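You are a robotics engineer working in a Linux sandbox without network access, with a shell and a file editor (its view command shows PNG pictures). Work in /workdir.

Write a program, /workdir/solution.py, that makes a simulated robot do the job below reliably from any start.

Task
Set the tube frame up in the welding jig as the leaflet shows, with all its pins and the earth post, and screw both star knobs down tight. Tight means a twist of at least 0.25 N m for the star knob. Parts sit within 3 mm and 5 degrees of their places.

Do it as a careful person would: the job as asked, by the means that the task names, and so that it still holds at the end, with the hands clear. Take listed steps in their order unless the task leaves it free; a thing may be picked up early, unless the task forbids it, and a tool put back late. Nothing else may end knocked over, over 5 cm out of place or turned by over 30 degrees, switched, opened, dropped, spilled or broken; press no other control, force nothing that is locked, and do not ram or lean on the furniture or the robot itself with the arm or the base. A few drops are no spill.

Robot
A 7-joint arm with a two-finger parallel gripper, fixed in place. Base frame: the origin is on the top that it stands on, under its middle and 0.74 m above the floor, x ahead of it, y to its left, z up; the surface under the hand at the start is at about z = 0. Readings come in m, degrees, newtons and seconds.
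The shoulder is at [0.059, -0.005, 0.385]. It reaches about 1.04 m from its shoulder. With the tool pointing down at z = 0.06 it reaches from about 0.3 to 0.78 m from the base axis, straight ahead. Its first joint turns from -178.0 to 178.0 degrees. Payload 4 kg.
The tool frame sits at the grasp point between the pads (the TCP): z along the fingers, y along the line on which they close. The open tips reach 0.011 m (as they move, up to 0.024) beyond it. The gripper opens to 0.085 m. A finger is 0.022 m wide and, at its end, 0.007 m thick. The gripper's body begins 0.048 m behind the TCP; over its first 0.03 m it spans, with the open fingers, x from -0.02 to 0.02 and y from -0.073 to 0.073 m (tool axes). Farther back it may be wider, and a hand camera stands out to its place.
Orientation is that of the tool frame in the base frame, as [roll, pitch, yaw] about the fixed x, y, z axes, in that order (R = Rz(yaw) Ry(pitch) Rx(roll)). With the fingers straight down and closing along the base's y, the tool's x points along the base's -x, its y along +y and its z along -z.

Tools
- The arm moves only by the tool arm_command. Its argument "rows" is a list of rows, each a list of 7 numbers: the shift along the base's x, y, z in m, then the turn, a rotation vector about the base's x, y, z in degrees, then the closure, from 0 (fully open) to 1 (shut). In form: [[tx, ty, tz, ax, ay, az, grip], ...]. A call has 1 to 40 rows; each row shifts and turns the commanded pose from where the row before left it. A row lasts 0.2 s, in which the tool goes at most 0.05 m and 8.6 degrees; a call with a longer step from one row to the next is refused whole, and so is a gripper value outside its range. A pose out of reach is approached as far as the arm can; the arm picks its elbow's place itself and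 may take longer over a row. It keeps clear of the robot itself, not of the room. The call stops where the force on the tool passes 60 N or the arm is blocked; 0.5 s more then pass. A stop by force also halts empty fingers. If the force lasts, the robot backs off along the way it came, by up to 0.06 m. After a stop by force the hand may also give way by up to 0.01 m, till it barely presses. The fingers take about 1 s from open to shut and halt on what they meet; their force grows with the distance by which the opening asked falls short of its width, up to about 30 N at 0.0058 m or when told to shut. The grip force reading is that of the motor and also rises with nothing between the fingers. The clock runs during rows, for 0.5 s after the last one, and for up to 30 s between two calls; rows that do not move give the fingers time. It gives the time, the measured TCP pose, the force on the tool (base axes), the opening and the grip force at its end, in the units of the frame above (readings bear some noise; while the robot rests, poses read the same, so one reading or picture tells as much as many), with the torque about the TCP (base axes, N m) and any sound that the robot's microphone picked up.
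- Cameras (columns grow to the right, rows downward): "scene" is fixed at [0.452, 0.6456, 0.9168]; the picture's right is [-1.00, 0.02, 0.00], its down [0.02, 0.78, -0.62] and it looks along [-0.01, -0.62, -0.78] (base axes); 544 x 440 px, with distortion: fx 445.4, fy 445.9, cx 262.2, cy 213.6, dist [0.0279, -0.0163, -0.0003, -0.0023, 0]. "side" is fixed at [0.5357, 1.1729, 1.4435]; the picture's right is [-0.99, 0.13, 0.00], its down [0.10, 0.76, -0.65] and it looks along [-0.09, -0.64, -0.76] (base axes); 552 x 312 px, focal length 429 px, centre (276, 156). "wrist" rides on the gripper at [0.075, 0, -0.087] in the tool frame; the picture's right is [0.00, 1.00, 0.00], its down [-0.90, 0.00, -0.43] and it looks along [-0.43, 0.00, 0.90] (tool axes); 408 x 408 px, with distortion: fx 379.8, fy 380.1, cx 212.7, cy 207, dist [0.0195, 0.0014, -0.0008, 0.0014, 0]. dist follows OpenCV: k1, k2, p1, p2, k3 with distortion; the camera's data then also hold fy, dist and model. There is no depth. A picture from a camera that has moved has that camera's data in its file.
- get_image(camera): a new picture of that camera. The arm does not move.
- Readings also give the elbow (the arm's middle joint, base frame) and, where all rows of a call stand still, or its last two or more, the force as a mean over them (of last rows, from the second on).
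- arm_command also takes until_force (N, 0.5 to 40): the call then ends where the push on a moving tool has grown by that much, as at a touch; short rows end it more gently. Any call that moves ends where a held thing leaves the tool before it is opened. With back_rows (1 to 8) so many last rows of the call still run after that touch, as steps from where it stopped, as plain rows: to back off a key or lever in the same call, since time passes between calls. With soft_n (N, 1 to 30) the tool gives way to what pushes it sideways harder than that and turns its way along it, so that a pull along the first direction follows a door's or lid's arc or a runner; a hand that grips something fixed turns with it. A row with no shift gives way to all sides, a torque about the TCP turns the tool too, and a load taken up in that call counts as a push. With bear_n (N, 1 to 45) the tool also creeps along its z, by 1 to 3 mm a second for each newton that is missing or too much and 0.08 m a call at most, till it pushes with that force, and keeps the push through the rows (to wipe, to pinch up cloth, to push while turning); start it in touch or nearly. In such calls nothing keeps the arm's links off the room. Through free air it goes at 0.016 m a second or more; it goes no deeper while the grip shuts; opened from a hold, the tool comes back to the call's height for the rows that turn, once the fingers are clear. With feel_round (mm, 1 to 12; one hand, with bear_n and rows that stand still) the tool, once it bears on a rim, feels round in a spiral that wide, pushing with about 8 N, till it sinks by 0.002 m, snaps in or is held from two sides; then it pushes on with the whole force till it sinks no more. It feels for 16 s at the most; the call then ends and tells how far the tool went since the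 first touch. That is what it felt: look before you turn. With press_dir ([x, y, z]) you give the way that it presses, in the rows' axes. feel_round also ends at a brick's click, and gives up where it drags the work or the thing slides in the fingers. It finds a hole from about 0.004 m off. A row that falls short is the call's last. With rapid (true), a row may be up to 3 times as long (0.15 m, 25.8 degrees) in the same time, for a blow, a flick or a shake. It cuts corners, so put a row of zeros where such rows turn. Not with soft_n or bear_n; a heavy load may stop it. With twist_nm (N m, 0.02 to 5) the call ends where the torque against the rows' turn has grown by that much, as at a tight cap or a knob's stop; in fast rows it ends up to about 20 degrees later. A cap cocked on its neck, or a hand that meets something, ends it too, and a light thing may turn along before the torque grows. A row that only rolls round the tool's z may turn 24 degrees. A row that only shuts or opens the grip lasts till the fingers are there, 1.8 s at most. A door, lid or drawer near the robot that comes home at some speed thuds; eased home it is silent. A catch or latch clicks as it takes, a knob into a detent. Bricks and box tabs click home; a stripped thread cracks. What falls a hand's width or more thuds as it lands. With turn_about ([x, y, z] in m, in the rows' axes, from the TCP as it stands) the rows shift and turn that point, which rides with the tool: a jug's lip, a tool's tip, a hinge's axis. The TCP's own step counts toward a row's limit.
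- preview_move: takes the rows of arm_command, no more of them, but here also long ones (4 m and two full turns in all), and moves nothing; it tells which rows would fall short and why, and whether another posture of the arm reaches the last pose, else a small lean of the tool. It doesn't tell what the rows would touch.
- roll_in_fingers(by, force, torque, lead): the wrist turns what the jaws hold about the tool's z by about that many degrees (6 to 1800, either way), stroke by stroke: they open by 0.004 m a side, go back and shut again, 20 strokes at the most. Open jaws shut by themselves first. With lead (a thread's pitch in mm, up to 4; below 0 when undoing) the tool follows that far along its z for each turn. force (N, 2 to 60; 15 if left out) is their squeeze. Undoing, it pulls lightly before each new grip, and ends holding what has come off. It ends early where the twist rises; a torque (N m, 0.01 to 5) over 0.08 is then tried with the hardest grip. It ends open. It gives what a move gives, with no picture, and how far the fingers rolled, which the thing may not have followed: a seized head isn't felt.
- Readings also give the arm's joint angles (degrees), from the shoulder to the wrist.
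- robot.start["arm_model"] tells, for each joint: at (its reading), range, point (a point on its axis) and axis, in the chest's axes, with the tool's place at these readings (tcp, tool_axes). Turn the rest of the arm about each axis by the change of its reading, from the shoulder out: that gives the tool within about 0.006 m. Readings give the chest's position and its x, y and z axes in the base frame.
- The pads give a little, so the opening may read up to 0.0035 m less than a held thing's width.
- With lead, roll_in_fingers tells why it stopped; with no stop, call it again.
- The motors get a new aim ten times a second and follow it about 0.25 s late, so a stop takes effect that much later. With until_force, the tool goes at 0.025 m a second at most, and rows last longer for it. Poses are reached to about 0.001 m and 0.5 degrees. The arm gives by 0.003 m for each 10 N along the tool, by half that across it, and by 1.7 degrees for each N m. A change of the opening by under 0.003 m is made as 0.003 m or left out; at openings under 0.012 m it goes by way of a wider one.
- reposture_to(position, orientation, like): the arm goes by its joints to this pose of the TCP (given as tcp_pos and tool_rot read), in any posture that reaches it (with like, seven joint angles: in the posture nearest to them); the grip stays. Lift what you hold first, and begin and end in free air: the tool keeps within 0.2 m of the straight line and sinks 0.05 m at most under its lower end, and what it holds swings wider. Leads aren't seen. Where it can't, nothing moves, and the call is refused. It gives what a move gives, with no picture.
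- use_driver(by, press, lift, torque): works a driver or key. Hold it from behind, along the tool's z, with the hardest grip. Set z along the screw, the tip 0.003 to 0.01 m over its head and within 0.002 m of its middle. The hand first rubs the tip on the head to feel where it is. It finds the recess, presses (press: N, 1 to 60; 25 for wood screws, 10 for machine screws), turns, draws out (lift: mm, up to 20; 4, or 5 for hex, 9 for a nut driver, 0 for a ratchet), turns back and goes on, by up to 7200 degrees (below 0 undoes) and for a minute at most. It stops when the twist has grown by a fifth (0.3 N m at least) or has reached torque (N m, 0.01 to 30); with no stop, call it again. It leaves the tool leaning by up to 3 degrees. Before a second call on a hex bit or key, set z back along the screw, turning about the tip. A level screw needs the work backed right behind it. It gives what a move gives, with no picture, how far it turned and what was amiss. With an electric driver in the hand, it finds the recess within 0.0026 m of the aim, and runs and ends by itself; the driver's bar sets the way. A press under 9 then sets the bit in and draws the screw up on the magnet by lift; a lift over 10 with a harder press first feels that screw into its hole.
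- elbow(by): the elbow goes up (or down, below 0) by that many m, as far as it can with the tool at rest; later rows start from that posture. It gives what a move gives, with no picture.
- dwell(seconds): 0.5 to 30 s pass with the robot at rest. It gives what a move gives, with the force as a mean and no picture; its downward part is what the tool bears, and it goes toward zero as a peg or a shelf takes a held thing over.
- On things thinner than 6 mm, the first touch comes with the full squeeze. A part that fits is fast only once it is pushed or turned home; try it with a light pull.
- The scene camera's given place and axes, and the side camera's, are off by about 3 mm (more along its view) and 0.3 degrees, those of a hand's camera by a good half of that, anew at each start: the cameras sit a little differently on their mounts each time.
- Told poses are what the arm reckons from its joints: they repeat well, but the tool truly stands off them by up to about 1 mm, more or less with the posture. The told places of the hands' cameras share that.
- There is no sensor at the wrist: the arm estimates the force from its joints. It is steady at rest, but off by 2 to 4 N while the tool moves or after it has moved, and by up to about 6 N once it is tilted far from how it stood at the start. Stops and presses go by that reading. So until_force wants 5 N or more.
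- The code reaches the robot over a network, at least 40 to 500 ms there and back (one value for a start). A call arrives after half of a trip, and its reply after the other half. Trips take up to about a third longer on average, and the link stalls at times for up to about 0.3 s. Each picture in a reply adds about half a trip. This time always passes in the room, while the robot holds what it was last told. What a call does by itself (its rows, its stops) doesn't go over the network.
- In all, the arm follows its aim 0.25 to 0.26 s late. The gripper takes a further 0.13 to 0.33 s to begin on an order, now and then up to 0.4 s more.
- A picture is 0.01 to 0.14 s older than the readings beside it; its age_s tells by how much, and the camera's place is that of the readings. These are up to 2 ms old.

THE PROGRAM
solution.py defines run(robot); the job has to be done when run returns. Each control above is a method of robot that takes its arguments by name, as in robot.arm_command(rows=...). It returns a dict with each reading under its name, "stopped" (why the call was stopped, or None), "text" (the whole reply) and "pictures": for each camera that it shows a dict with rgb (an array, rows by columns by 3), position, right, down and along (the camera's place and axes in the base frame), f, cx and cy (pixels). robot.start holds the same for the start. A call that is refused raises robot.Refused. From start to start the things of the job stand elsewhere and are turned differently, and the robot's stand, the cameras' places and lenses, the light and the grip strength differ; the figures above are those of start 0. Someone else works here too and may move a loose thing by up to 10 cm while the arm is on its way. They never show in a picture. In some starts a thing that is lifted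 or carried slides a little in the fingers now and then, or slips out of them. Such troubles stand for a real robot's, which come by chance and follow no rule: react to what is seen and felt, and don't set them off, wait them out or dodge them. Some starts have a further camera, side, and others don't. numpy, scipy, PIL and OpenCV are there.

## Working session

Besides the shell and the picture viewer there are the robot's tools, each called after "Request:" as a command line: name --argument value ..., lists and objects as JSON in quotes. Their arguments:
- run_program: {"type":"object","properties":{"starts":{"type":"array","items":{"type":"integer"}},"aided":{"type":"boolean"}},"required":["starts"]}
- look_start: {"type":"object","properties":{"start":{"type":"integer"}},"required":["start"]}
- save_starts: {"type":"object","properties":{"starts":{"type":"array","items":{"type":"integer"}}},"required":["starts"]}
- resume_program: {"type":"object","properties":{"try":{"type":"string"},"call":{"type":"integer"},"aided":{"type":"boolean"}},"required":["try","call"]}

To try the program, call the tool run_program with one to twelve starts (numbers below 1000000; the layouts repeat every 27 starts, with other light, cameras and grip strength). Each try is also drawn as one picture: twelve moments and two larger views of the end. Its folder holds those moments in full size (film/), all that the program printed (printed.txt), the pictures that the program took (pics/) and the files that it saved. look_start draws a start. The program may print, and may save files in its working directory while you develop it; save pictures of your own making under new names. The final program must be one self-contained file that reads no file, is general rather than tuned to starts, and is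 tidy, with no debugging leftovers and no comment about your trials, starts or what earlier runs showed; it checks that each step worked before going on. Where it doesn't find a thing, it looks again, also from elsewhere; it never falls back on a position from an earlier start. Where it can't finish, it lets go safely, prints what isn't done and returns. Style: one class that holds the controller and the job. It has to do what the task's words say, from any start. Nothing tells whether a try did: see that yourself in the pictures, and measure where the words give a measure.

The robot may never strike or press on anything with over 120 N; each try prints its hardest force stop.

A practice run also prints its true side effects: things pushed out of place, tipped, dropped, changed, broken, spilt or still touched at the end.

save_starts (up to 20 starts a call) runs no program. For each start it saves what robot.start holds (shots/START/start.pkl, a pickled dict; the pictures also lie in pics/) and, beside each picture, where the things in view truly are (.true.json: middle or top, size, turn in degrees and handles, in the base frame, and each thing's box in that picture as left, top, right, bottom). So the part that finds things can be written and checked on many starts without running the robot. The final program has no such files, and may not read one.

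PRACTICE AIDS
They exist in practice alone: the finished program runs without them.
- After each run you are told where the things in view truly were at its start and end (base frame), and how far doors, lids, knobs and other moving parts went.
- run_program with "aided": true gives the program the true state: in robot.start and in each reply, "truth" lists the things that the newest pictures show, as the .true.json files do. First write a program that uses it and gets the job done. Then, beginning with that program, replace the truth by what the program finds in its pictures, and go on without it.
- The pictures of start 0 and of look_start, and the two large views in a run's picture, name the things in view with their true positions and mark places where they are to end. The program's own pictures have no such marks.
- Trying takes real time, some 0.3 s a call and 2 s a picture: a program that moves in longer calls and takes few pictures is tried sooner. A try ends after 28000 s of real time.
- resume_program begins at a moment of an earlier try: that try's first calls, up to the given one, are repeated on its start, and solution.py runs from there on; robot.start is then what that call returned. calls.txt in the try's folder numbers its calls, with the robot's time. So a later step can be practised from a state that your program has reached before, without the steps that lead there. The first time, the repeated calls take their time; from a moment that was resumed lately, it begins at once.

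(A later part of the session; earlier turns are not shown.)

```bash
cd /workdir && cat src/a_head.py src/b_body.py
```

```text
"""Sets a tube frame up in a welding jig: pins, tubes, clamp bars, star knobs, earth post.

Lengths are in metres and angles in degrees. A pose is a 4 x 4 matrix in the base frame.
A part's own frame has its origin in the middle of its foot, z up and x along its length.
A solid is a convex body, given as rows of planes (nx, ny, nz, d) with n . p + d <= 0 inside.
"""
import itertools
import math
from types import SimpleNamespace as Record

import cv2
import numpy as np
from scipy.sparse.csgraph import dijkstra
from scipy.spatial.transform import Rotation

MM = 0.001
UP = np.array([0.0, 0.0, 1.0])

# The jig, in its own frame: the origin is the middle of its top, the red ring is at +x, +y.
JIG_SIZE = np.array([350, 250, 40]) * MM
OUTER_PINS = np.array([(100, -100), (-100, -100), (100, 100), (-100, 100)]) * MM
INNER_PINS = np.array([(100, 0), (150, 0), (-100, 0), (-150, 0)]) * MM
EARTH_HOLE = np.array([150, 100]) * MM
STUDS = np.array([(50, 0), (-50, 0)]) * MM
STUD_TOP, PITCH = 50 * MM, 1.5 * MM
HOLE_RADIUS, RING_RADIUS = 8 * MM, 17 * MM

# Round parts as (radius, height) along their outline; long parts as (length, width, height).
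PROFILES = {
    "pin": np.array([(6, 0), (7.9, 2), (7.9, 19), (12, 19), (12, 34.5), (9, 39)]) * MM,
    "post": np.array([(6, 0), (7.9, 2), (7.9, 11), (12, 11), (12, 21), (9, 21), (9, 53),
                      (11, 53), (11, 59), (9, 61)]) * MM,
    "knob": np.array([(11, 0), (11, 10), (20, 10), (20, 26)]) * MM,
    "stud": np.array([(12, 0), (12, 20), (9, 24), (5, 24), (5, 50)]) * MM,
}
BLOCKS = {
    "long": np.array([274, 25, 25]) * MM,
    "short": np.array([174, 25, 25]) * MM,
    "cross": np.array([124, 25, 25]) * MM,
    "bar": np.array([170, 28, 12]) * MM,
    "rack": np.array([245, 100, 25]) * MM,
}
MITRED = ("long", "short")
FURNITURE = ("jig", "leaflet")
LEAFLET_WIDTH, LEAFLET_LENGTH, LEAFLET_LEAN, LEAFLET_DEPTH = 0.42, 0.30, 30.0, 0.19

FULL_GAP = 0.0852
PLANES = 14


def pose(place=(0, 0, 0), yaw=0.0, pitch=0.0, roll=0.0):
    """The pose at a place, turned by Rz(yaw) Ry(pitch) Rx(roll)."""
    out = np.eye(4)
    out[:3, :3] = Rotation.from_euler("xyz", [roll, pitch, yaw], degrees=True).as_matrix()
    out[:len(place), 3] = place
    return out


def shifted(frame, shift):
    out = frame.copy()
    out[:3, 3] += shift
    return out


def carry(frame, points):
    """Points given in a frame, in that frame's parent."""
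    return np.asarray(points) @ frame[:3, :3].T + frame[:3, 3]


def invert(frame):
    out = np.eye(4)
    out[:3, :3] = frame[:3, :3].T
    out[:3, 3] = -frame[:3, :3].T @ frame[:3, 3]
    return out


def turn_between(a, b):
    """The rotation vector about the base's axes that turns pose a into pose b."""
    return Rotation.from_matrix(b[:3, :3] @ a[:3, :3].T).as_rotvec(degrees=True)


def bearing(vector):
    return math.degrees(math.atan2(vector[1], vector[0]))


def heading(angle):
    return np.array([math.cos(math.radians(angle)), math.sin(math.radians(angle)), 0.0])


def wrap(angle):
    return (angle + 180) % 360 - 180


def norm(vectors):
    return np.linalg.norm(vectors, axis=-1)


def unit(vectors):
    return vectors / np.maximum(norm(vectors), 1e-12)[..., None]


class Setback(Exception):
    """A step did not work; the message says why."""


class JigSetter:
    """The controller and the job."""

    # ------------------------------------------------------------------ shapes and clearance

    @staticmethod
    def prism(outline, bottom, top, frame=np.eye(4)):
        """The solid over a convex, anticlockwise outline."""
        outline = np.asarray(outline, float)
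        along = unit(np.roll(outline, -1, 0) - outline)
        out = np.c_[along[:, 1], -along[:, 0]]
        planes = np.tile([0.0, 0.0, 1.0, -top], (PLANES, 1))
        planes[1] = 0, 0, -1, bottom
        planes[2:2 + len(out)] = np.c_[out, np.zeros(len(out)), -(out * outline).sum(1)]
        return planes @ invert(frame)

    def box(self, low, high, frame=np.eye(4)):
        outline = [low[:2], (high[0], low[1]), high[:2], (low[0], high[1])]
        return self.prism(outline, low[2], high[2], frame)

    def drum(self, radius, bottom, top, frame=np.eye(4)):
        angles = np.arange(PLANES - 2) * 2 * np.pi / (PLANES - 2)
        return self.prism(1.02 * radius * np.c_[np.cos(angles), np.sin(angles)], bottom, top, frame)

    @staticmethod
    def outline(kind):
        """A long part seen from above; a mitred tube has its longer side at +y."""
        x, y = BLOCKS[kind][:2] / 2
        cut = 2 * y if kind in MITRED else 0
        return np.array([(cut - x, -y), (x - cut, -y), (x, y), (-x, y)])

    def solids(self, kind, frame):
        """The solids that a thing consists of."""
        if kind in PROFILES:
            steps = itertools.pairwise(PROFILES[kind])
            return [self.drum(max(a[0], b[0]), a[1], b[1], frame) for a, b in steps if b[1] > a[1]]
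        if kind in BLOCKS:
            return [self.prism(self.outline(kind), 0, BLOCKS[kind][2], frame)]
        if kind == "unseen":
            return [self.box((-2, 0.15, 0), (2, 2, LEAFLET_LENGTH * 0.9), frame)]
        if kind == "leaflet":
            half = LEAFLET_WIDTH / 2
            return [self.box((-half, 0, 0), (half, LEAFLET_DEPTH, 0.004), frame),
                    self.box((-half, 0, 0), (half, 0.1, LEAFLET_LENGTH),
                             frame @ pose(roll=-LEAFLET_LEAN))]
        x, y, height = JIG_SIZE * (0.5, 0.5, 1)
        tabs = [self.box((-x - 0.018, side - 0.011, -height), (x + 0.018, side + 0.011, 0.009 - height),
                         frame) for side in (-0.09, 0.09)]
        studs = [solid for stud in STUDS for solid in self.solids("stud", frame @ pose(stud))]
        return [self.box((-x, -y, -height), (x, y, 0), frame)] + tabs + studs

    def stand(self):
        """The robot's own plate, pedestal, column, and its pole with the head."""
        return [self.box((-0.1, -0.137, 0.068), (0.122, 0.213, 0.102)),
                self.drum(0.125, 0, 0.07),
                self.drum(0.052, 0.1, 0.43, pose(self.shoulder[:2])),
                self.drum(0.035, 0.1, 0.92, pose((-0.06, 0.17))),
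                self.box((-0.1, 0.105, 0.76), (0.045, 0.235, 0.93))]

    def obstacles(self, without=(), margin_of_doubt=True):
        """All solids known to stand in the way."""
        found = self.stand()
        for thing in self.things:
            if not any(thing is other for other in without):
                grown = (0, 0, 0, thing.doubt if margin_of_doubt else 0)
                found += [solid - grown for solid in self.solids(thing.kind, thing.pose)]
        return np.array(found)

    def skin(self, kind):
        """Points on a part's surface, in its own frame."""
        if kind in PROFILES:
            ring = np.array([heading(angle) for angle in range(0, 360, 30)])
            return np.vstack([ring * radius + UP * z for radius, z in PROFILES[kind]])
        corners = self.outline(kind)
        rim = np.vstack([np.linspace(a, b, int(norm(b - a) / 0.012) + 2)
                         for a, b in zip(corners, np.roll(corners, -1, 0))])
        return np.vstack([np.c_[rim, np.full(len(rim), z)] for z in (0, BLOCKS[kind][2])])

    @staticmethod
    def tip_reach(gap):
        """How far the finger tips stand out beyond the TCP at an opening."""
        return math.sqrt(0.05715 ** 2 - (gap / 2 - 0.0049) ** 2) - 0.0323

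    def hand_balls(self, gap):
        """Balls (x, y, z, radius) in the tool frame that outline the hand and the wrist."""
        tip = self.tip_reach(gap) / MM
        finger = [(x, y, tip - up, 0) for x in (-11, -5.5, 0, 5.5, 11) for y in (0, 7)
                  for up in (0, 6, 12, 20, 28)]
        finger += [(x, y, tip - up, 0) for x in (-7.5, 0, 7.5)
                   for y, up in ((13, 6), (13, 13), (13.5, 20), (15, 27))]
        finger += [(x, y, tip - up, 5) for x in (-10, 0, 10)
                   for y, up in ((3, 39), (12, 38), (24, 46), (3, 52))]
        finger = np.array(finger, float) + (0, gap / 2 / MM, 0, 0)
        middle = (gap / 2 / MM + 20 + 56) / 2
        side = [(x, y, z, 12) for x in (-7, 7) for y, z in ((middle, -52), (56, -76), (24, -68))]
        side = np.vstack([finger, side])
        body = [(x, y, -58, 10) for x in (-10, 10) for y in (-10, 10)]
        body += [(-42, y, z, 16) for y in (-6, 6) for z in (-95, -115)]
        body += [(80, y, -100, 19) for y in (-8, 8)] + [(55, 0, -112, 14)]
        body += [(62, y, -149, 23) for y in (-26, 0, 26)]
        body += [(0, 0, -z, 46) for z in (125, 160, 200, 240, 280, 310)]
        return np.vstack([side, side * (1, -1, 1, 1), body]) * MM

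    def load_balls(self, kind, in_hand):
        points = carry(in_hand, self.skin(kind))
        return np.c_[points, np.zeros(len(points))]

    def clearance(self, tools, balls, solids, floor=True):
        """For each tool pose, the least distance of the balls from the solids, table and wall."""
        tools = np.asarray(tools).reshape(-1, 4, 4)
        points = (tools[:, None, :3, :3] @ balls[None, :, :3, None])[..., 0] + tools[:, None, :3, 3]
        return self.distance(points, balls[:, 3], solids, floor).min(1)

    def distance(self, points, radii, solids, floor=True):
        """Distances up to 0.05 from balls (poses x balls x 3) to solids, table and wall."""
        least = np.full(points.shape[:2], 0.05)
        if floor:
            least = np.minimum(least, points[..., 2] - radii)
        if self.table is not None:
            off_table = (points @ self.table[2:6, :3].T + self.table[2:6, 3]).max(-1)
            in_own_room = 0.45 - norm(points[..., :2])
            least = np.minimum(least, np.maximum(-off_table, in_own_room) - radii)
        middles = points.mean(1)
        spread = (norm(points - middles[:, None]) + radii).max(1)
        for solid in solids:
            near = (middles @ solid[:, :3].T + solid[:, 3]).max(-1) < spread + 0.05
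            if near.any():
                apart = (solid[:, :3] @ points[near].reshape(-1, 3).T + solid[:, 3:]).max(0)
                least[near] = np.minimum(least[near], apart.reshape(-1, len(radii)) - radii)
        return least

    # ------------------------------------------------------------------ kinematics

    def learn_arm(self):
        start = self.robot.start
        model = start["arm_model"]
        chest = pose(start["chest position"])
        chest[:3, :3] = np.array(start["chest axes"]).T
        self.home = np.array(model["at"])
        self.limits = np.array(model["range"]).T
        self.pivots = carry(chest, model["point"])
        self.axes = unit(np.array(model["axis"]) @ chest[:3, :3].T)
        tool = pose(model["tcp"])
        tool[:3, :3] = Rotation.from_matrix(np.array(model["tool_axes"]).T).as_matrix()
        self.home_tool = chest @ tool
        self.shoulder = np.array([*self.pivots[0, :2], self.pivots[1, 2]])
        joints = [self.shoulder, self.pivots[3], self.pivots[5], self.home_tool[:3, 3]]
        self.links = norm(np.diff(joints, axis=0))

    def forward(self, joints):
        """Tool poses, elbows and wrists for rows of joint angles."""
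        joints = np.atleast_2d(joints)
        chain = np.tile(np.eye(4), (len(joints), 1, 1))
        places = []
        for axis, pivot, turn in zip(self.axes, self.pivots, (joints - self.home).T):
            places.append(chain[:, :3, :3] @ pivot + chain[:, :3, 3])
            step = np.tile(np.eye(4), (len(joints), 1, 1))
            step[:, :3, :3] = Rotation.from_rotvec(turn[:, None] * axis, degrees=True).as_matrix()
            step[:, :3, 3] = pivot - step[:, :3, :3] @ pivot
            chain = chain @ step
        return chain @ self.home_tool, places[3], places[5]

    def in_reach(self, tools):
        """Whether the wrist is neither too near the shoulder nor too far from it."""
        tools = np.asarray(tools)
        span = norm(tools[..., :3, 3] - tools[..., :3, 2] * self.links[2] - self.shoulder)
        return (span > 0.254) & (span < 0.722)

    def postures(self, tool):
        """Joint angles that reach a tool pose, and how awkward each posture is."""
        if not self.in_reach(tool):
            return np.zeros((0, 7)), np.zeros(0)
        upper, fore, hand = self.links
        wrist = tool[:3, 3] - tool[:3, 2] * hand - self.shoulder
        span = norm(wrist)
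        bend = math.acos((span ** 2 - upper ** 2 - fore ** 2) / (2 * upper * fore))
        lift = math.atan2(fore * math.sin(bend), upper + fore * math.cos(bend))
        swivel = np.arange(-48, 49, 6) + 0.01
        aim = Rotation.from_euler("ZY", [math.atan2(wrist[1], wrist[0]), math.acos(wrist[2] / span)])
        arm = (aim * Rotation.from_euler("z", swivel[:, None], degrees=True)
               * Rotation.from_euler("y", -lift))
        rest = ((arm * Rotation.from_euler("y", bend)).inv()
                * Rotation.from_matrix(tool[:3, :3] @ np.diag([-1.0, -1.0, 1.0])))

        def both_ways(turns):
            m = turns.as_matrix()
            angles = np.degrees([np.arctan2(m[:, 1, 2], m[:, 0, 2]), np.arccos(m[:, 2, 2].clip(-1, 1)),
                                 np.arctan2(m[:, 2, 1], -m[:, 2, 0])]).T
            return angles, angles * (1, -1, 1) + (180, 0, 180)

        bends = np.full(len(swivel), math.degrees(bend))
        joints = np.vstack([np.c_[a, bends, b] for a in both_ways(arm) for b in both_ways(rest)])
        joints = wrap(joints * (1, 1, -1, 1, -1, 1, -1))
        spare = np.array([8, 8, 8, 0, 12, 8, 14])
        fine = ((joints > self.limits[0] + spare) & (joints < self.limits[1] - spare)).all(1)
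        fine &= np.abs(joints[:, 2]) < 100
        awkward = ((np.tile(swivel, 4) / 30) ** 2 + (joints[:, 2] / 70) ** 2
                   + (joints[:, 4] / 90) ** 2 + (joints[:, 6] / 125) ** 4)
        return joints[fine], awkward[fine]

    def arm_clearance(self, joints, solids):
        """The least clearance of upper arm and forearm in each of these postures."""
        _, elbows, wrists = self.forward(joints)
        shares = np.linspace(0, 1, 7)[:, None]
        links = np.concatenate([self.shoulder + (elbows - self.shoulder)[:, None] * shares[3:],
                                elbows[:, None] + (wrists - elbows)[:, None] * shares[1:]], 1)
        radii = np.array([50, 52, 60, 70, 60, 50, 45, 45, 50, 55]) * MM
        return self.distance(links, radii, solids).min(1)

    def easiest(self, tool, near=None, count=1):
        """The best postures for a tool pose that keep the arm off its stand, with their costs."""
        joints, cost = self.postures(tool)
        if len(joints):
            clear = self.arm_clearance(joints, self.stand()) > 0.012
            joints, cost = joints[clear], cost[clear]
            if near is not None:
                cost = cost + np.abs(joints - near).sum(1) / 150
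        order = np.argsort(cost)[:3 * count:3]
        return joints[order], cost[order]

    def moving_balls(self):
        balls = self.hand_balls(self.gap)
        if self.held:
            balls = np.vstack([balls, self.load_balls(self.held.kind, self.held.in_hand)])
        return balls

    def route(self, goal, barred=()):
        """Postures that lead to a tool pose clear of everything, not through the barred ones."""
        balls, solids = self.moving_balls(), self.obstacles()
        here = np.array(self.reading["joint angles"])

        def free(a, b):
            steps = np.linspace(a, b, int(np.abs(b - a).max() / 2.5) + 3)
            if any(np.abs(steps[1:] - joints).max(1).min() < 3 for joints in barred):
                return False
            rooms = (self.arm_clearance(steps, solids),
                     self.clearance(self.forward(steps)[0], balls, solids))
            return all(room.min() >= min(wanted, room[0] - 0.001, room[-1] - 0.001)
                       for room, wanted in zip(rooms, (0.008, 0.02)))

        ends, extra = self.easiest(goal, here, 3)
        if not len(ends):
            raise Setback("the place is out of reach")
        if free(here, ends[0]):
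            return [ends[0]]
        stops = []
        for joints in (here, ends[0]):
            tool = self.forward(joints)[0][0]
            offset = (tool[:3, 3] - self.shoulder) * (1, 1, 0)
            for rise, share in ((0.07, 0), (0.13, 0.3), (0.2, 1), (0, 0.6)):
                inward = (unit(offset) * 0.42 - offset) * share
                stops += list(self.easiest(shifted(tool, UP * rise + inward), joints, 2)[0])
        for side, spin, height in itertools.product(range(-150, 91, 40), (here[6], ends[0][6]),
                                                    (0.2, 0.33)):
            hub = self.shoulder * (1, 1, 0) + heading(side) * 0.42 + UP * height
            stops += list(self.easiest(pose(hub, side + spin, roll=180))[0])
        stops = np.array(stops).reshape(-1, 7)
        stops = stops[(self.clearance(self.forward(stops)[0], balls, solids) > 0.02)
                      & (self.arm_clearance(stops, solids) > 0.01)]
        nodes = np.vstack([here, ends, stops])
        costs = np.abs(nodes[:, None] - nodes).max(-1) + 25
        passed = set()
        while True:
            lengths, before = dijkstra(costs, indices=0, return_predecessors=True)
            totals = lengths[1:1 + len(ends)] + 60 * extra
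            if not np.isfinite(totals.min()):
                raise Setback("no clear way to the place")
            way = [1 + int(np.argmin(totals))]
            while way[0] != 0:
                way.insert(0, before[way[0]])
            for a, b in itertools.pairwise(way):
                if (a, b) not in passed and not free(nodes[a], nodes[b]):
                    costs[a, b] = costs[b, a] = np.inf
                    break
                passed.add((a, b))
            else:
                return list(nodes[way[1:]])
```

```bash
cd /workdir && cat src/c_move.py src/d_view.py src/z_job.py dev/survey.py build.sh off.py
```

```text
    # ------------------------------------------------------------------ moving

    def note(self, reading):
        self.reading = reading
        self.tool = pose(reading["tcp_pos"], *reading["tool_rot"][::-1])
        self.gap = reading["finger_gap"]
        return reading

    def command(self, rows, **options):
        rows = [[float(value) for value in row] + [float(self.closure)] for row in rows]
        try:
            return self.note(self.robot.arm_command(rows=rows, **options))
        except self.robot.Refused as refusal:
            raise Setback(f"a move was refused: {refusal}") from None

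    def line(self, goal, step=0.02, rest=0, **options):
        """Moves straight to a pose. Tells whether it got there without a stop."""
        shift, turn = goal[:3, 3] - self.aim[:3, 3], turn_between(self.aim, goal)
        count = min(36, math.ceil(max(norm(shift) / step, norm(turn) / 5, 1)))
        rows = [np.r_[shift, turn] / count] * count + [np.zeros(6)] * rest
        reading = self.command(rows, **options)
        arrived = not reading["stopped"] and norm(self.tool[:3, 3] - goal[:3, 3]) < 0.004
        self.aim = goal if arrived else self.tool
        return arrived

    def travel(self, goal):
        """Goes to a pose in free air, by the joints, round whatever stands in the way."""
        barred = []
        while len(barred) < 5:
            here = np.array(self.reading["joint angles"])
            stops = []
            for stop in self.route(goal, barred):
                count = math.ceil(max(np.abs(stop - here) / (60, 60, 60, 60, 90, 60, 360)))
                stops += list(np.linspace(here, stop, max(count, 1) + 1)[1:])
                here = stop
            for tool, stop in zip(list(self.forward(stops)[0][:-1]) + [goal], stops):
                if not self.repose(tool, stop):
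                    barred.append(stop)
                    break
            else:
                return
        raise Setback("the arm found no way to the place")

    def repose(self, tool, joints):
        """One stretch of a way by the joints. Tells whether the robot took it."""
        angles = Rotation.from_matrix(tool[:3, :3]).as_euler("xyz", degrees=True)
        try:
            self.note(self.robot.reposture_to(position=tool[:3, 3].tolist(),
                                              orientation=angles.tolist(), like=joints.tolist()))
        except self.robot.Refused:
            return False
        if self.reading["stopped"]:
            self.aim = self.tool
            raise Setback(f"the arm was stopped: {self.reading['stopped']}")
        self.aim = tool
        return True

    def set_gap(self, gap):
        self.closure = min(1.0, max(0.0, 1 - gap / FULL_GAP))
        self.command([np.zeros(6)])

    # ------------------------------------------------------------------ pictures

    def make_view(self, picture, on_hand):
        """A picture with its camera. A hand camera's view also keeps the tool's pose."""
        told = pose(picture["position"])
        axes = np.array([picture["right"], picture["down"], picture["along"]]).T
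        told[:3, :3] = Rotation.from_matrix(axes).as_matrix()
        rgb = np.asarray(picture["rgb"], np.float32)
        view = Record(rgb=rgb, told=told, camera=told, tool=None, gap=self.gap,
                      focal=np.array([picture["f"], picture.get("fy", picture["f"])]),
                      centre=np.array([picture["cx"], picture["cy"]]),
                      dist=np.array(picture.get("dist", np.zeros(5)), float))
        if on_hand:
            view.tool = told @ invert(self.told_mount) if self.told_mount is not None else self.home_tool
            view.camera = told @ self.mount_error
        view.open = self.finger_mask(view)
        return view

    def snap(self, camera="wrist"):
        picture = self.robot.get_image(camera=camera)["pictures"][camera]
        return self.make_view(picture, camera == "wrist")

    @staticmethod
    def project(view, points, camera=None):
        """Pixels of points; those outside the lens's field land far off the picture."""
        local = carry(invert(view.camera if camera is None else camera), points)
        depth = np.maximum(local[..., 2], 1e-4)
        x, y = local[..., 0] / depth, local[..., 1] / depth
        k1, k2, p1, p2, k3 = view.dist
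        r2 = np.minimum(x * x + y * y, 1.0)
        swell = 1 + r2 * (k1 + r2 * (k2 + r2 * k3))
        bent = np.stack([x * swell + 2 * p1 * x * y + p2 * (r2 + 2 * x * x),
                         y * swell + p1 * (r2 + 2 * y * y) + 2 * p2 * x * y], -1)
        return (bent * view.focal + view.centre).clip(-5000, 5000)

    @staticmethod
    def cast(view, pixels, height):
        """Where the rays through pixels meet a level plane."""
        matrix = np.array([[view.focal[0], 0, view.centre[0]], [0, view.focal[1], view.centre[1]],
                           [0, 0, 1]])
        flat = cv2.undistortPoints(np.asarray(pixels, float).reshape(-1, 1, 2), matrix, view.dist)
        rays = np.c_[flat[:, 0], np.ones(len(flat))] @ view.camera[:3, :3].T
        eye = view.camera[:3, 3]
        return eye + rays * ((height - eye[2]) / np.minimum(rays[:, 2], -1e-6))[:, None]

    @staticmethod
    def sample(image, pixels, outside=0.0):
        """An image's values at pixels, given as rows x columns x 2."""
        pixels = pixels.astype(np.float32)
        return cv2.remap(image, pixels[..., 0], pixels[..., 1], cv2.INTER_LINEAR,
                         borderMode=cv2.BORDER_CONSTANT, borderValue=(outside,) * 4)

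    @staticmethod
    def grid(frame, low, high, step, height):
        """A level grid of points, rows along a frame's y and columns along its x."""
        x, y = np.meshgrid(np.arange(low[0], high[0], step), np.arange(low[1], high[1], step))
        points = carry(frame, np.stack([x, y, np.zeros_like(x)], -1))
        points[..., 2] = height
        return points

    def camera_at(self, target, distance, side, slant):
        """The tool pose whose camera looks at a target, slanted from above towards a bearing.

        The camera's bracket points towards that bearing too.
        """
        camera = pose(target, side, slant) @ pose((0, 0, distance), yaw=-90, roll=180)
        return camera @ invert(self.told_mount)

    @staticmethod
    def hidden(points, eye, solids):
        """Which points a solid hides from an eye."""
        shut = np.zeros(len(points), bool)
        for solid in solids:
            at_eye = (solid[:, :3] @ eye + solid[:, 3])[:, None]
            at_point = solid[:, :3] @ points.T + solid[:, 3:]
            if ((at_eye > 0) & (at_point > 0)).any(0).all():
                continue
            change = at_eye - at_point
            crossing = at_eye / np.where(np.abs(change) < 1e-12, 1e-12, change)
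            enters = np.where(change > -1e-12, crossing, 0).max(0).clip(0, None)
            leaves = np.where(change > -1e-12, 1, crossing).min(0).clip(None, 1)
            shut |= enters < leaves
        return shut

    def finger_mask(self, view):
        """1 where a picture shows the room, 0 where it shows the robot's fingers."""
        mask = np.ones(view.rgb.shape[:2], np.uint8)
        if view.tool is None:
            return mask
        tip, face = self.tip_reach(view.gap), view.gap / 2
        pieces = [((-11, 11), (-0.5, 7.5), (0, -38)), ((-8, 8), (0, 14), (-6, -38)),
                  ((-15, 15), (0, 32), (-38, -52)), ((-20, 20), (-12, 32), (-52, -70))]
        for piece, side in itertools.product(pieces, (1, -1)):
            corners = (np.array(list(itertools.product(*piece))) * MM + (0, face, tip)) * (1, side, 1)
            pixels = self.project(view, carry(view.tool, corners))
            cv2.fillConvexPoly(mask, cv2.convexHull(np.round(pixels).astype(np.int32)), 0)
        return cv2.erode(mask, np.ones((7, 7) if self.calibrated else (19, 19)))

    def in_sight(self, view, points, solids=()):
        """Which points a view shows."""
        shape, points = points.shape[:-1], points.reshape(-1, 3)
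        pixels = np.round(self.project(view, points)).astype(int)
        seen = ((pixels > 2) & (pixels < np.array(view.open.shape[::-1]) - 3)).all(1)
        seen[seen] = view.open[pixels[seen, 1], pixels[seen, 0]] > 0
        if seen.any():
            seen[seen] = ~self.hidden(points[seen], view.camera[:3, 3], solids)
        return seen.reshape(shape)

    def foresee(self, tool):
        """The view that the open hand would have at a tool pose, without its picture."""
        return Record(**{**vars(self.first_view), "tool": tool, "camera": tool @ self.told_mount})

    def vantages(self, target, distance, slants=(0, 12, -12, 25, -25), without=(), unlike=()):
        """Tool poses for a look at a target, the handiest first; not from directions used before."""
        options = list(itertools.product(range(0, 360, 20), slants))
        tools = np.array([self.camera_at(target, distance, *option) for option in options])
        fine = self.in_reach(tools)
        if fine.any():
            fine[fine] = self.clearance(tools[fine], self.moving_balls(), self.obstacles()) > 0.022
        solids = self.obstacles(without, False)
        round_it = target + 0.012 * np.array([heading(angle) for angle in range(0, 360, 60)])
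        found = []
        for tool, (_, slant) in zip(tools[fine], np.array(options)[fine]):
            eye = (tool @ self.told_mount)[:3, 3]
            _, costs = self.easiest(tool, self.reading["joint angles"])
            if len(costs):
                cost = costs[0] + 0.12 * abs(slant - slants[0]) + 8 * self.hidden(round_it, eye, solids).mean()
                for other in unlike:
                    apart = math.degrees(norm(unit(eye - target) - unit(other.camera[:3, 3] - target)))
                    cost += 0.3 * max(0, 25 - apart)
                found.append((cost, tool))
        return [tool for _, tool in sorted(found, key=lambda entry: entry[0])]

    def look_from(self, tools):
        """A picture from the first of these tool poses that the arm gets to."""
        for tool in tools[:4]:
            try:
                self.travel(tool)
            except Setback:
                continue
            return self.snap()
        raise Setback("found no place to look from")

    # ------------------------------------------------------------------ the jig and the table

    def spot_jig(self, views):
        """The jig's rough pose from the pattern of its yellow rings, or None."""
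        step = 0.002
        points = self.grid(np.eye(4), (-0.4, -0.9), (0.9, 0.9), step, JIG_SIZE[2])
        flats = [self.sample(view.rgb, self.project(view, points)) for view in views]
        radius = np.hypot(*np.mgrid[-13:14, -13:14]) * step

        def ringed(image):
            ring, round_it, hole = [cv2.filter2D(image, -1, (mask / mask.sum()).astype(np.float32))
                                    for mask in ((radius > 0.0105) & (radius < 0.0165),
                                                 (radius > 0.02) & (radius < 0.025), radius < 0.007)]
            return ring - np.maximum(round_it, hole)

        yellow = np.max([ringed(flat[..., :2].mean(-1) - flat[..., 2]) for flat in flats], 0)
        red = np.max([ringed(flat[..., 0] - flat[..., 1]) for flat in flats], 0)
        peaks = (yellow == cv2.dilate(yellow, np.ones((15, 15)))) & (yellow > 12)
        rings = points[peaks][np.argsort(-yellow[peaks])[:12]]
        pattern = np.c_[np.vstack([OUTER_PINS, INNER_PINS]), np.zeros(8)]
        best, best_score = None, 5.0
        for (a, b), (c, d) in itertools.product(itertools.permutations(rings, 2),
                                                itertools.combinations(pattern, 2)):
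            if abs(norm(b - a) - norm(d - c)) > 0.008 or norm(d - c) < 0.19:
                continue
            jig = pose((a + b) / 2, bearing(b - a) - bearing(d - c)) @ pose(-(c + d) / 2)
            misses = norm(carry(jig, pattern)[:, None] - rings).min(1)
            cell = (carry(jig, [*EARTH_HOLE, 0]) - points[0, 0])[:2] / step
            redness = self.sample(red, cell[None, None])[0, 0]
            score = np.exp(-(misses / 0.006) ** 2).sum() + min(redness, 50) / 100
            if redness > 8 and score > best_score:
                best, best_score = jig, score
        return best

    def find_table(self, views):
        """The table top as a solid: the wood round the jig, squared to the jig."""
        step, low = 0.005, np.array([-1.1, -0.9])
        points = self.grid(self.jig.pose, low, -low, step, 0.0)
        wood = np.zeros(points.shape[:2], np.uint8)
        for view in views:
            red, green, blue = np.moveaxis(self.sample(view.rgb, self.project(view, points)), -1, 0)
            wood |= (red > green) & (green > 1.17 * blue) & (red > 1.4 * blue + 5)
        wood = cv2.morphologyEx(wood, cv2.MORPH_OPEN, np.ones((5, 5)))
        _, labels, stats, _ = cv2.connectedComponentsWithStats(cv2.dilate(wood, np.ones((13, 13))))
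        rows, columns = np.nonzero(wood & (labels == 1 + np.argmax(stats[1:, cv2.CC_STAT_AREA])))
        first, last = np.percentile(np.c_[columns, rows], (0.3, 99.7), axis=0) * step + low
        return self.box((*first, -1), (*last, 2), self.jig.pose)

    def on_table(self, points, margin=0.0):
        return (points @ self.table[2:6, :3].T + self.table[2:6, 3]).max(-1) < -margin

    def survey_poses(self, known=(), distance=0.46, slants=(0, 12, -12, 25, -25)):
        """Tool poses from which the hand camera sees what the known views leave of the table."""
        step = 0.02
        cells = self.grid(self.jig.pose, (-1.1, -0.9), (1.1, 0.9), step, 0.025)
        solids = self.obstacles([thing for thing in self.things if thing.kind not in FURNITURE], False)
        wanted = self.on_table(cells, 0.02) & (norm(cells - self.shoulder * (1, 1, 0)) < 1.0)
        covers = self.distance(cells.reshape(1, -1, 3) + UP * 0.01, np.zeros(cells.size // 3), solids)
        wanted &= covers.reshape(wanted.shape) > 0.005

        def strike(view):
            rays = unit(view.camera[:3, 3] - cells)
            wanted[self.in_sight(view, cells, solids) & (rays[..., 2] > 0.8)] = False

        for view in known:
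            strike(view)
        found = []
        disc = cv2.getStructuringElement(cv2.MORPH_ELLIPSE, (19, 19)).astype(np.float32)
        for _ in range(24):
            gain = cv2.filter2D(wanted.astype(np.float32), -1, disc, borderType=cv2.BORDER_CONSTANT)
            if gain.max() < 9:
                break
            near = wanted & (norm(cells - cells.reshape(-1, 3)[np.argmax(gain)]) < 0.19)
            tools = self.vantages(cells[near].mean(0), distance, slants, self.things)
            before = wanted.sum()
            if tools:
                strike(self.foresee(tools[0]))
            if before - wanted.sum() >= 6:
                found.append(tools[:4])
            else:
                wanted &= ~near
        return sorted(found, key=lambda tools: bearing(tools[0][:3, 3] - self.shoulder))

    # ------------------------------------------------------------------ the job

    def __init__(self, robot):
        self.robot = robot
        self.note(robot.start)
        self.aim = self.tool
        self.closure = 0.0
        self.things = []
        self.held = self.table = self.jig = self.told_mount = None
        self.mount_error = np.eye(4)
        self.learn_arm()
        self.calibrated = False
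        self.first_view = self.make_view(robot.start["pictures"]["wrist"], True)
        self.told_mount = invert(self.home_tool) @ self.first_view.told


_rep = JigSetter.repose
def rep(self, tool, joints):
    q = self.reading['joint angles']; ok = _rep(self, tool, joints)
    if not ok: print('REFUSED', q, np.round(joints))
    return ok
JigSetter.repose = rep


def run(robot):
    import pickle, time
    j = JigSetter(robot); t0 = time.time()
    fixed = [j.make_view(p, False) for k, p in robot.start["pictures"].items() if k != "wrist"]
    first = []
    for side in (0, 35, -35):
        first.append(j.look_from([j.camera_at(j.shoulder * (1, 1, 0) + heading(side) * 0.3, 0.48, side, 12)])); first[-1].tag = 'f'
        jig = j.spot_jig(first)
        if jig is not None: break
    j.jig = Record(kind="jig", pose=jig, doubt=0.0); j.things.append(j.jig)
    j.things.append(Record(kind="unseen", pose=jig @ pose((0, 0, -0.04)), doubt=0.0))
    j.table = j.find_table(fixed[:1] + first)
    views = first
    for k, T in enumerate(j.survey_poses(first)):
        try:
            views.append(j.look_from(T)); views[-1].tag = 's'
        except Setback as e:
            print('skip', k, e)
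    j.things[1] = Record(kind="leaflet", pose=jig @ pose((0, 0.215, -0.04)), doubt=0.02)
    out = bearing(jig[:3, 3] - j.shoulder)
    for side, slant, dist in ((0, 22, 0.27), (110, 25, 0.27), (-110, 25, 0.27), (50, 10, 0.33), (-60, 35, 0.22)):
        try:
            views.append(j.look_from([j.camera_at(jig[:3, 3] + heading(out) * 0.04, dist, out + side, slant)])); views[-1].tag = 'c'
        except Setback as e:
            print('skip cal', side, e)
    for v in views + fixed: v.rgb = v.rgb.astype(np.uint8)
    pickle.dump(dict(views=views, fixed=fixed, jig=jig, table=j.table, mount=j.told_mount), open('survey.pkl', 'wb'))
    print('views', len(views), 'real', round(time.time() - t0))
#!/bin/bash
cd /workdir; cat src/[a-z]_*.py > lib.py
if [ -n "$1" ]; then cat lib.py dev/$1.py > solution.py; else cat lib.py > solution.py; fi
python3 -m py_compile solution.py
import importlib, numpy as np, cv2, pickle, json, glob
from lib import *
import lib
from geo import start
from truth import truth
np.set_printoptions(precision=4,suppress=True,linewidth=200)
class Fake:
    class Refused(Exception): pass
    def __init__(s,k): s.start=start(k)
def setter(k): return JigSetter(Fake(k))
J=json.load(open('/workdir/jigs.json'))
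def staged(s):
    j=setter(s); x,y,t=J[str(s)]; jig=pose((x,y,0.04),t)
    j.jig=Record(kind='jig',pose=jig,doubt=0.); j.things=[j.jig]
    j.table=j.box((-0.64,-0.415,-1),(0.64,0.455,2),jig)
    j.reading=dict(j.reading)
    def repose(tool,q): j.reading['joint angles']=q; j.aim=j.tool=tool; j.hops+=1; return True
    j.repose=repose; j.hops=0
    return j
```

```bash
cd /workdir && cat geo.py truth.py mont.py rect.py && ls runs/008_start0 runs/008_start0/pics | head -60 && cat shots/0/pics/000_scene.true.json | head -c 1500; nproc; free -g
```

```text
import numpy as np, cv2, pickle, json
class Cam:
    def __init__(s,p):
        s.p=np.array(p['position'],float); s.R=np.array([p['right'],p['down'],p['along']],float)
        s.K=np.array([[p['f'],0,p['cx']],[0,p.get('fy',p['f']),p['cy']],[0,0,1.]]); s.d=np.array(p.get('dist',[0]*5),float); s.rgb=p.get('rgb')
    def proj(s,P):
        P=np.asarray(P,float).reshape(-1,3); q=(P-s.p)@s.R.T
        return cv2.projectPoints(q,np.zeros(3),np.zeros(3),s.K,s.d)[0].reshape(-1,2)
    def ray(s,uv):
        n=cv2.undistortPoints(np.asarray(uv,float).reshape(-1,1,2),s.K,s.d).reshape(-1,2)
        return np.c_[n,np.ones(len(n))]@s.R
    def plane(s,uv,z):
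        r=s.ray(uv); return s.p+r*((z-s.p[2])/r[:,2])[:,None]
def start(s): return pickle.load(open(f'/workdir/shots/{s}/start.pkl','rb'))
def load(path):
    p=json.load(open(path[:-4]+'.json')); p['rgb']=cv2.imread(path)[...,::-1].copy(); return Cam(p)
import json,glob
def truth(s):
    out={}
    for c in ('scene','side','wrist'):
        try: d=json.load(open(f'/workdir/shots/{s}/pics/000_{c}.true.json'))
        except Exception: continue
        for t in d['things']:
            out[(t['name'],tuple(t.get('centre',t.get('top'))))]=t
    return list(out.values())
import sys,cv2,numpy as np
def mont(files,out,cols=3,sc=1.3,rot=False):
    ims=[]
    for f in files:
        a=cv2.imread(f) if isinstance(f,str) else f
        if rot: a=a[::-1,::-1]
        a=cv2.resize(a,None,fx=sc,fy=sc,interpolation=cv2.INTER_CUBIC)
        if isinstance(f,str): cv2.putText(a,f.split('/')[-1][:-4],(3,14),0,0.45,(0,0,255),1)
        ims.append(a)
    H=max(a.shape[0] for a in ims);W=max(a.shape[1] for a in ims)
    ims=[cv2.copyMakeBorder(a,0,H-a.shape[0],0,W-a.shape[1],0) for a in ims]
    while len(ims)%cols: ims.append(np.zeros_like(ims[0]))
    cv2.imwrite(out,np.vstack([np.hstack(ims[i:i+cols]) for i in range(0,len(ims),cols)]))
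if __name__=='__main__':
    mont(sys.argv[5:],sys.argv[1],int(sys.argv[2]),float(sys.argv[3]),sys.argv[4]=='r')
from geo import *
def rect(c,o,u,v,ur,vr,res=0.00025,grid=0.01):
    us=np.arange(ur[0],ur[1],res); vs=np.arange(vr[0],vr[1],res)
    U,V=np.meshgrid(us,vs); P=np.asarray(o)+U[...,None]*np.asarray(u)+V[...,None]*np.asarray(v)
    uv=c.proj(P).reshape(*U.shape,2).astype(np.float32)
    im=cv2.remap(c.rgb[...,::-1],uv[...,0],uv[...,1],cv2.INTER_CUBIC)
    g=im.copy()
    for x in np.arange(np.ceil(ur[0]/grid),ur[1]/grid)*grid:
        i=int(round((x-ur[0])/res)); cv2.line(g,(i,0),(i,len(vs)),(0,255,0),1); cv2.putText(im,'%d'%round(x*1000),(i+1,12),0,0.33,(0,0,255),1)
    for x in np.arange(np.ceil(vr[0]/grid),vr[1]/grid)*grid:
        i=int(round((x-vr[0])/res)); cv2.line(g,(0,i),(len(us),i),(0,255,0),1); cv2.putText(im,'%d'%round(x*1000),(1,i-1),0,0.33,(0,0,255),1)
    return cv2.addWeighted(im,0.78,g,0.22,0)
runs/008_start0:
calls.txt
film
film.png
pics
printed.txt
solution.py
survey.pkl

runs/008_start0/pics:
000_scene.json
000_scene.png
000_side.json
000_side.png
000_wrist.json
000_wrist.png
003_wrist.json
003_wrist.png
005_wrist.json
005_wrist.png
008_wrist.json
008_wrist.png
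010_wrist.json
010_wrist.png
012_wrist.json
012_wrist.png
016_wrist.json
016_wrist.png
020_wrist.json
020_wrist.png
022_wrist.json
022_wrist.png
024_wrist.json
024_wrist.png
027_wrist.json
027_wrist.png
029_wrist.json
029_wrist.png
031_wrist.json
031_wrist.png
035_wrist.json
035_wrist.png
038_wrist.json
038_wrist.png
041_wrist.json
041_wrist.png
044_wrist.json
044_wrist.png
047_wrist.json
047_wrist.png
{"time_s": 0.0, "things": [{"name": "short mitred tube", "centre": [0.094, -0.335, 0.013], "size": [0.174, 0.025, 0.025], "yaw": -47.0, "tilt": 0, "foot_top_z": [0.0, 0.025], "box": [356, 125, 405, 158]}, {"name": "long mitred tube", "centre": [0.381, -0.2, 0.013], "size": [0.274, 0.025, 0.025], "yaw": -134.0, "tilt": 0, "foot_top_z": [0.0, 0.025], "box": [252, 152, 317, 201]}, {"name": "cross tube", "centre": [-0.068, -0.402, 0.013], "size": [0.124, 0.025, 0.025], "yaw": 139.0, "tilt": 0, "foot_top_z": [0.0, 0.025], "box": [405, 114, 441, 138]}, {"name": "clamp bar", "centre": [0.544, 0.05, 0.006], "size": [0.17, 0.028, 0.012], "yaw": -43.0, "tilt": 0, "foot_top_z": [0.0, 0.012], "box": [193, 232, 251, 280]}, {"name": "short mitred tube", "centre": [0.072, -0.426, 0.013], "size": [0.174, 0.025, 0.025], "yaw": -41.0, "tilt": 0, "foot_top_z": [0.0, 0.025], "box": [356, 107, 407, 137]}, {"name": "long mitred tube", "centre": [0.119, -0.248, 0.013], "size": [0.274, 0.025, 0.025], "yaw": -44.0, "tilt": 0, "foot_top_z": [0.0, 0.025], "box": [338, 137, 399, 178]}, {"name": "cross tube", "centre": [0.255, -0.479, 0.013], "size": [0.124, 0.025, 0.025], "yaw": 47.0, "tilt": 0, "foot_top_z": [0.0, 0.025], "box": [303, 99, 334, 127]}, {"name": "clamp bar", "centre": [0.777, 0.012, 0.006], "size": [0.17, 0.028, 0.012], "yaw": 131.0, "tilt": 0, "foot_top_z": [0.0, 0.012], "box": [105,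 220, 152, 271]}, {"name": "stop pin", "centre": [0.421, 0.134, 0.02], "size": [0.024, 0.024, 0.039], "yaw2
               total        used        free      shared  buff/cache   available
Mem:               3           0           3           0           0           3
Swap:              0           0           0
```

View /workdir/start0/pics/000_scene.png

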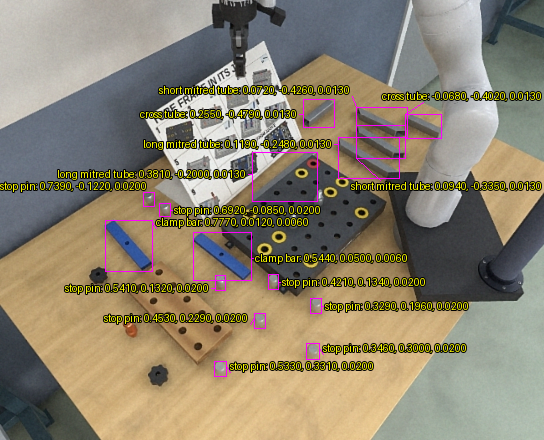

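```bash
cd /workdir && python3 mont.py v/m.png 4 1.0 n $(ls runs/008_start0/pics/0*_wrist.png | tail -n +2 | head -16)
```

```text
(no output)
```

View /workdir/v/m.png

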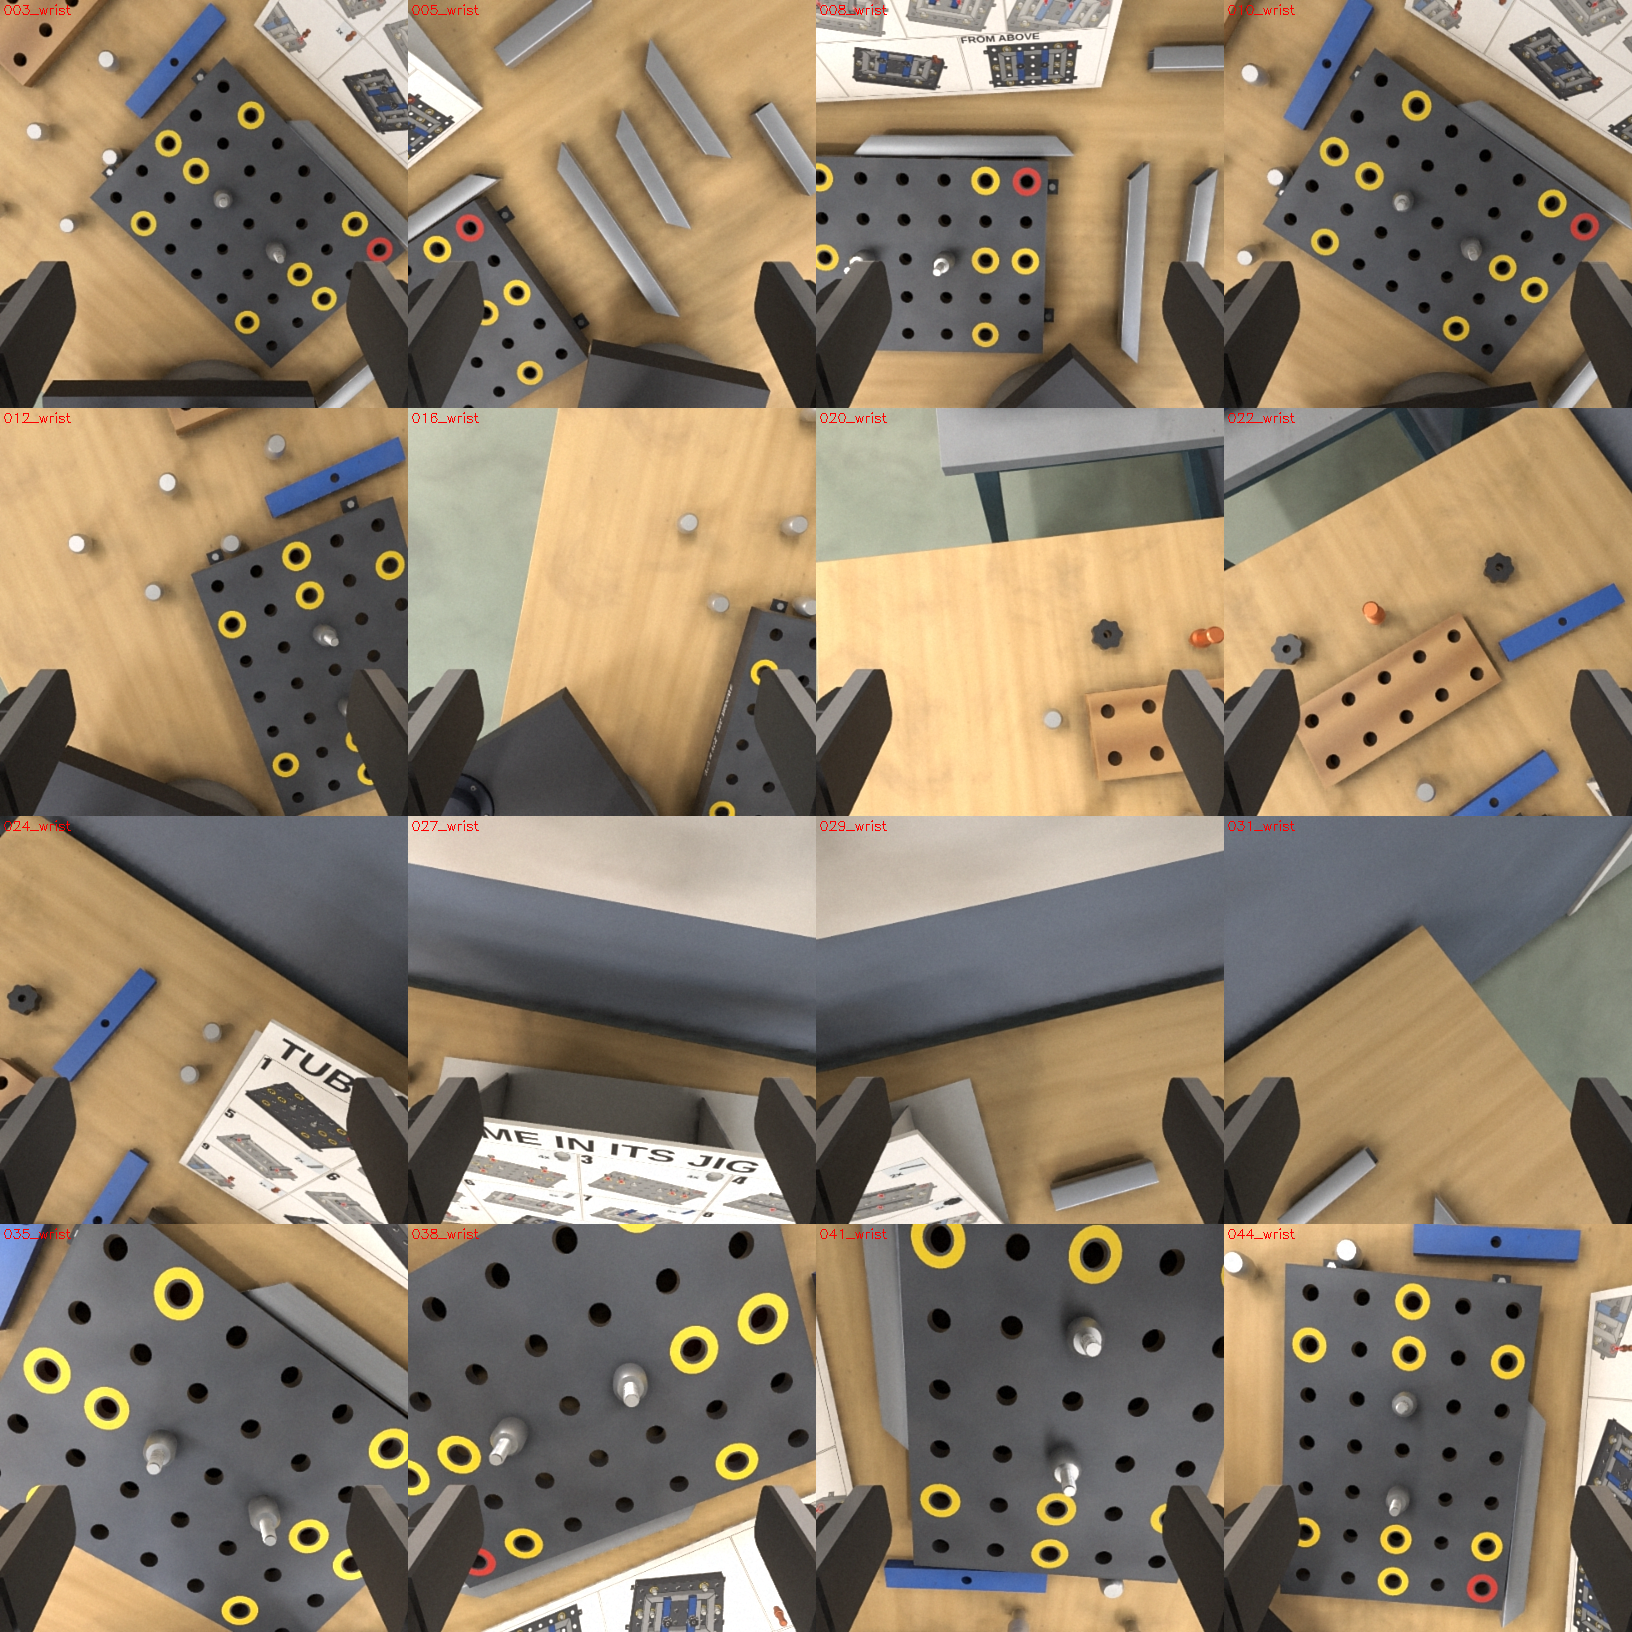

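```bash
cd /workdir && ls runs/005_start0/pics runs/006_start0/pics | grep png | tr '\n' ' '; python3 mont.py v/m.png 4 1.0 n $(ls runs/006_start0/pics/0*_wrist.png | tail -n +2 | head -12)
```

```text
000_scene.png 000_side.png 000_wrist.png 007_scene.png 008_wrist.png 010_scene.png 011_wrist.png 013_scene.png 014_wrist.png 016_scene.png 017_wrist.png 021_scene.png 025_scene.png 031_wrist.png 036_wrist.png 041_wrist.png 045_wrist.png 050_wrist.png 054_wrist.png 000_scene.png 000_side.png 000_wrist.png 007_wrist.png 012_wrist.png 017_wrist.png 024_wrist.png 027_wrist.png 032_wrist.png 036_wrist.png 042_wrist.png 
```

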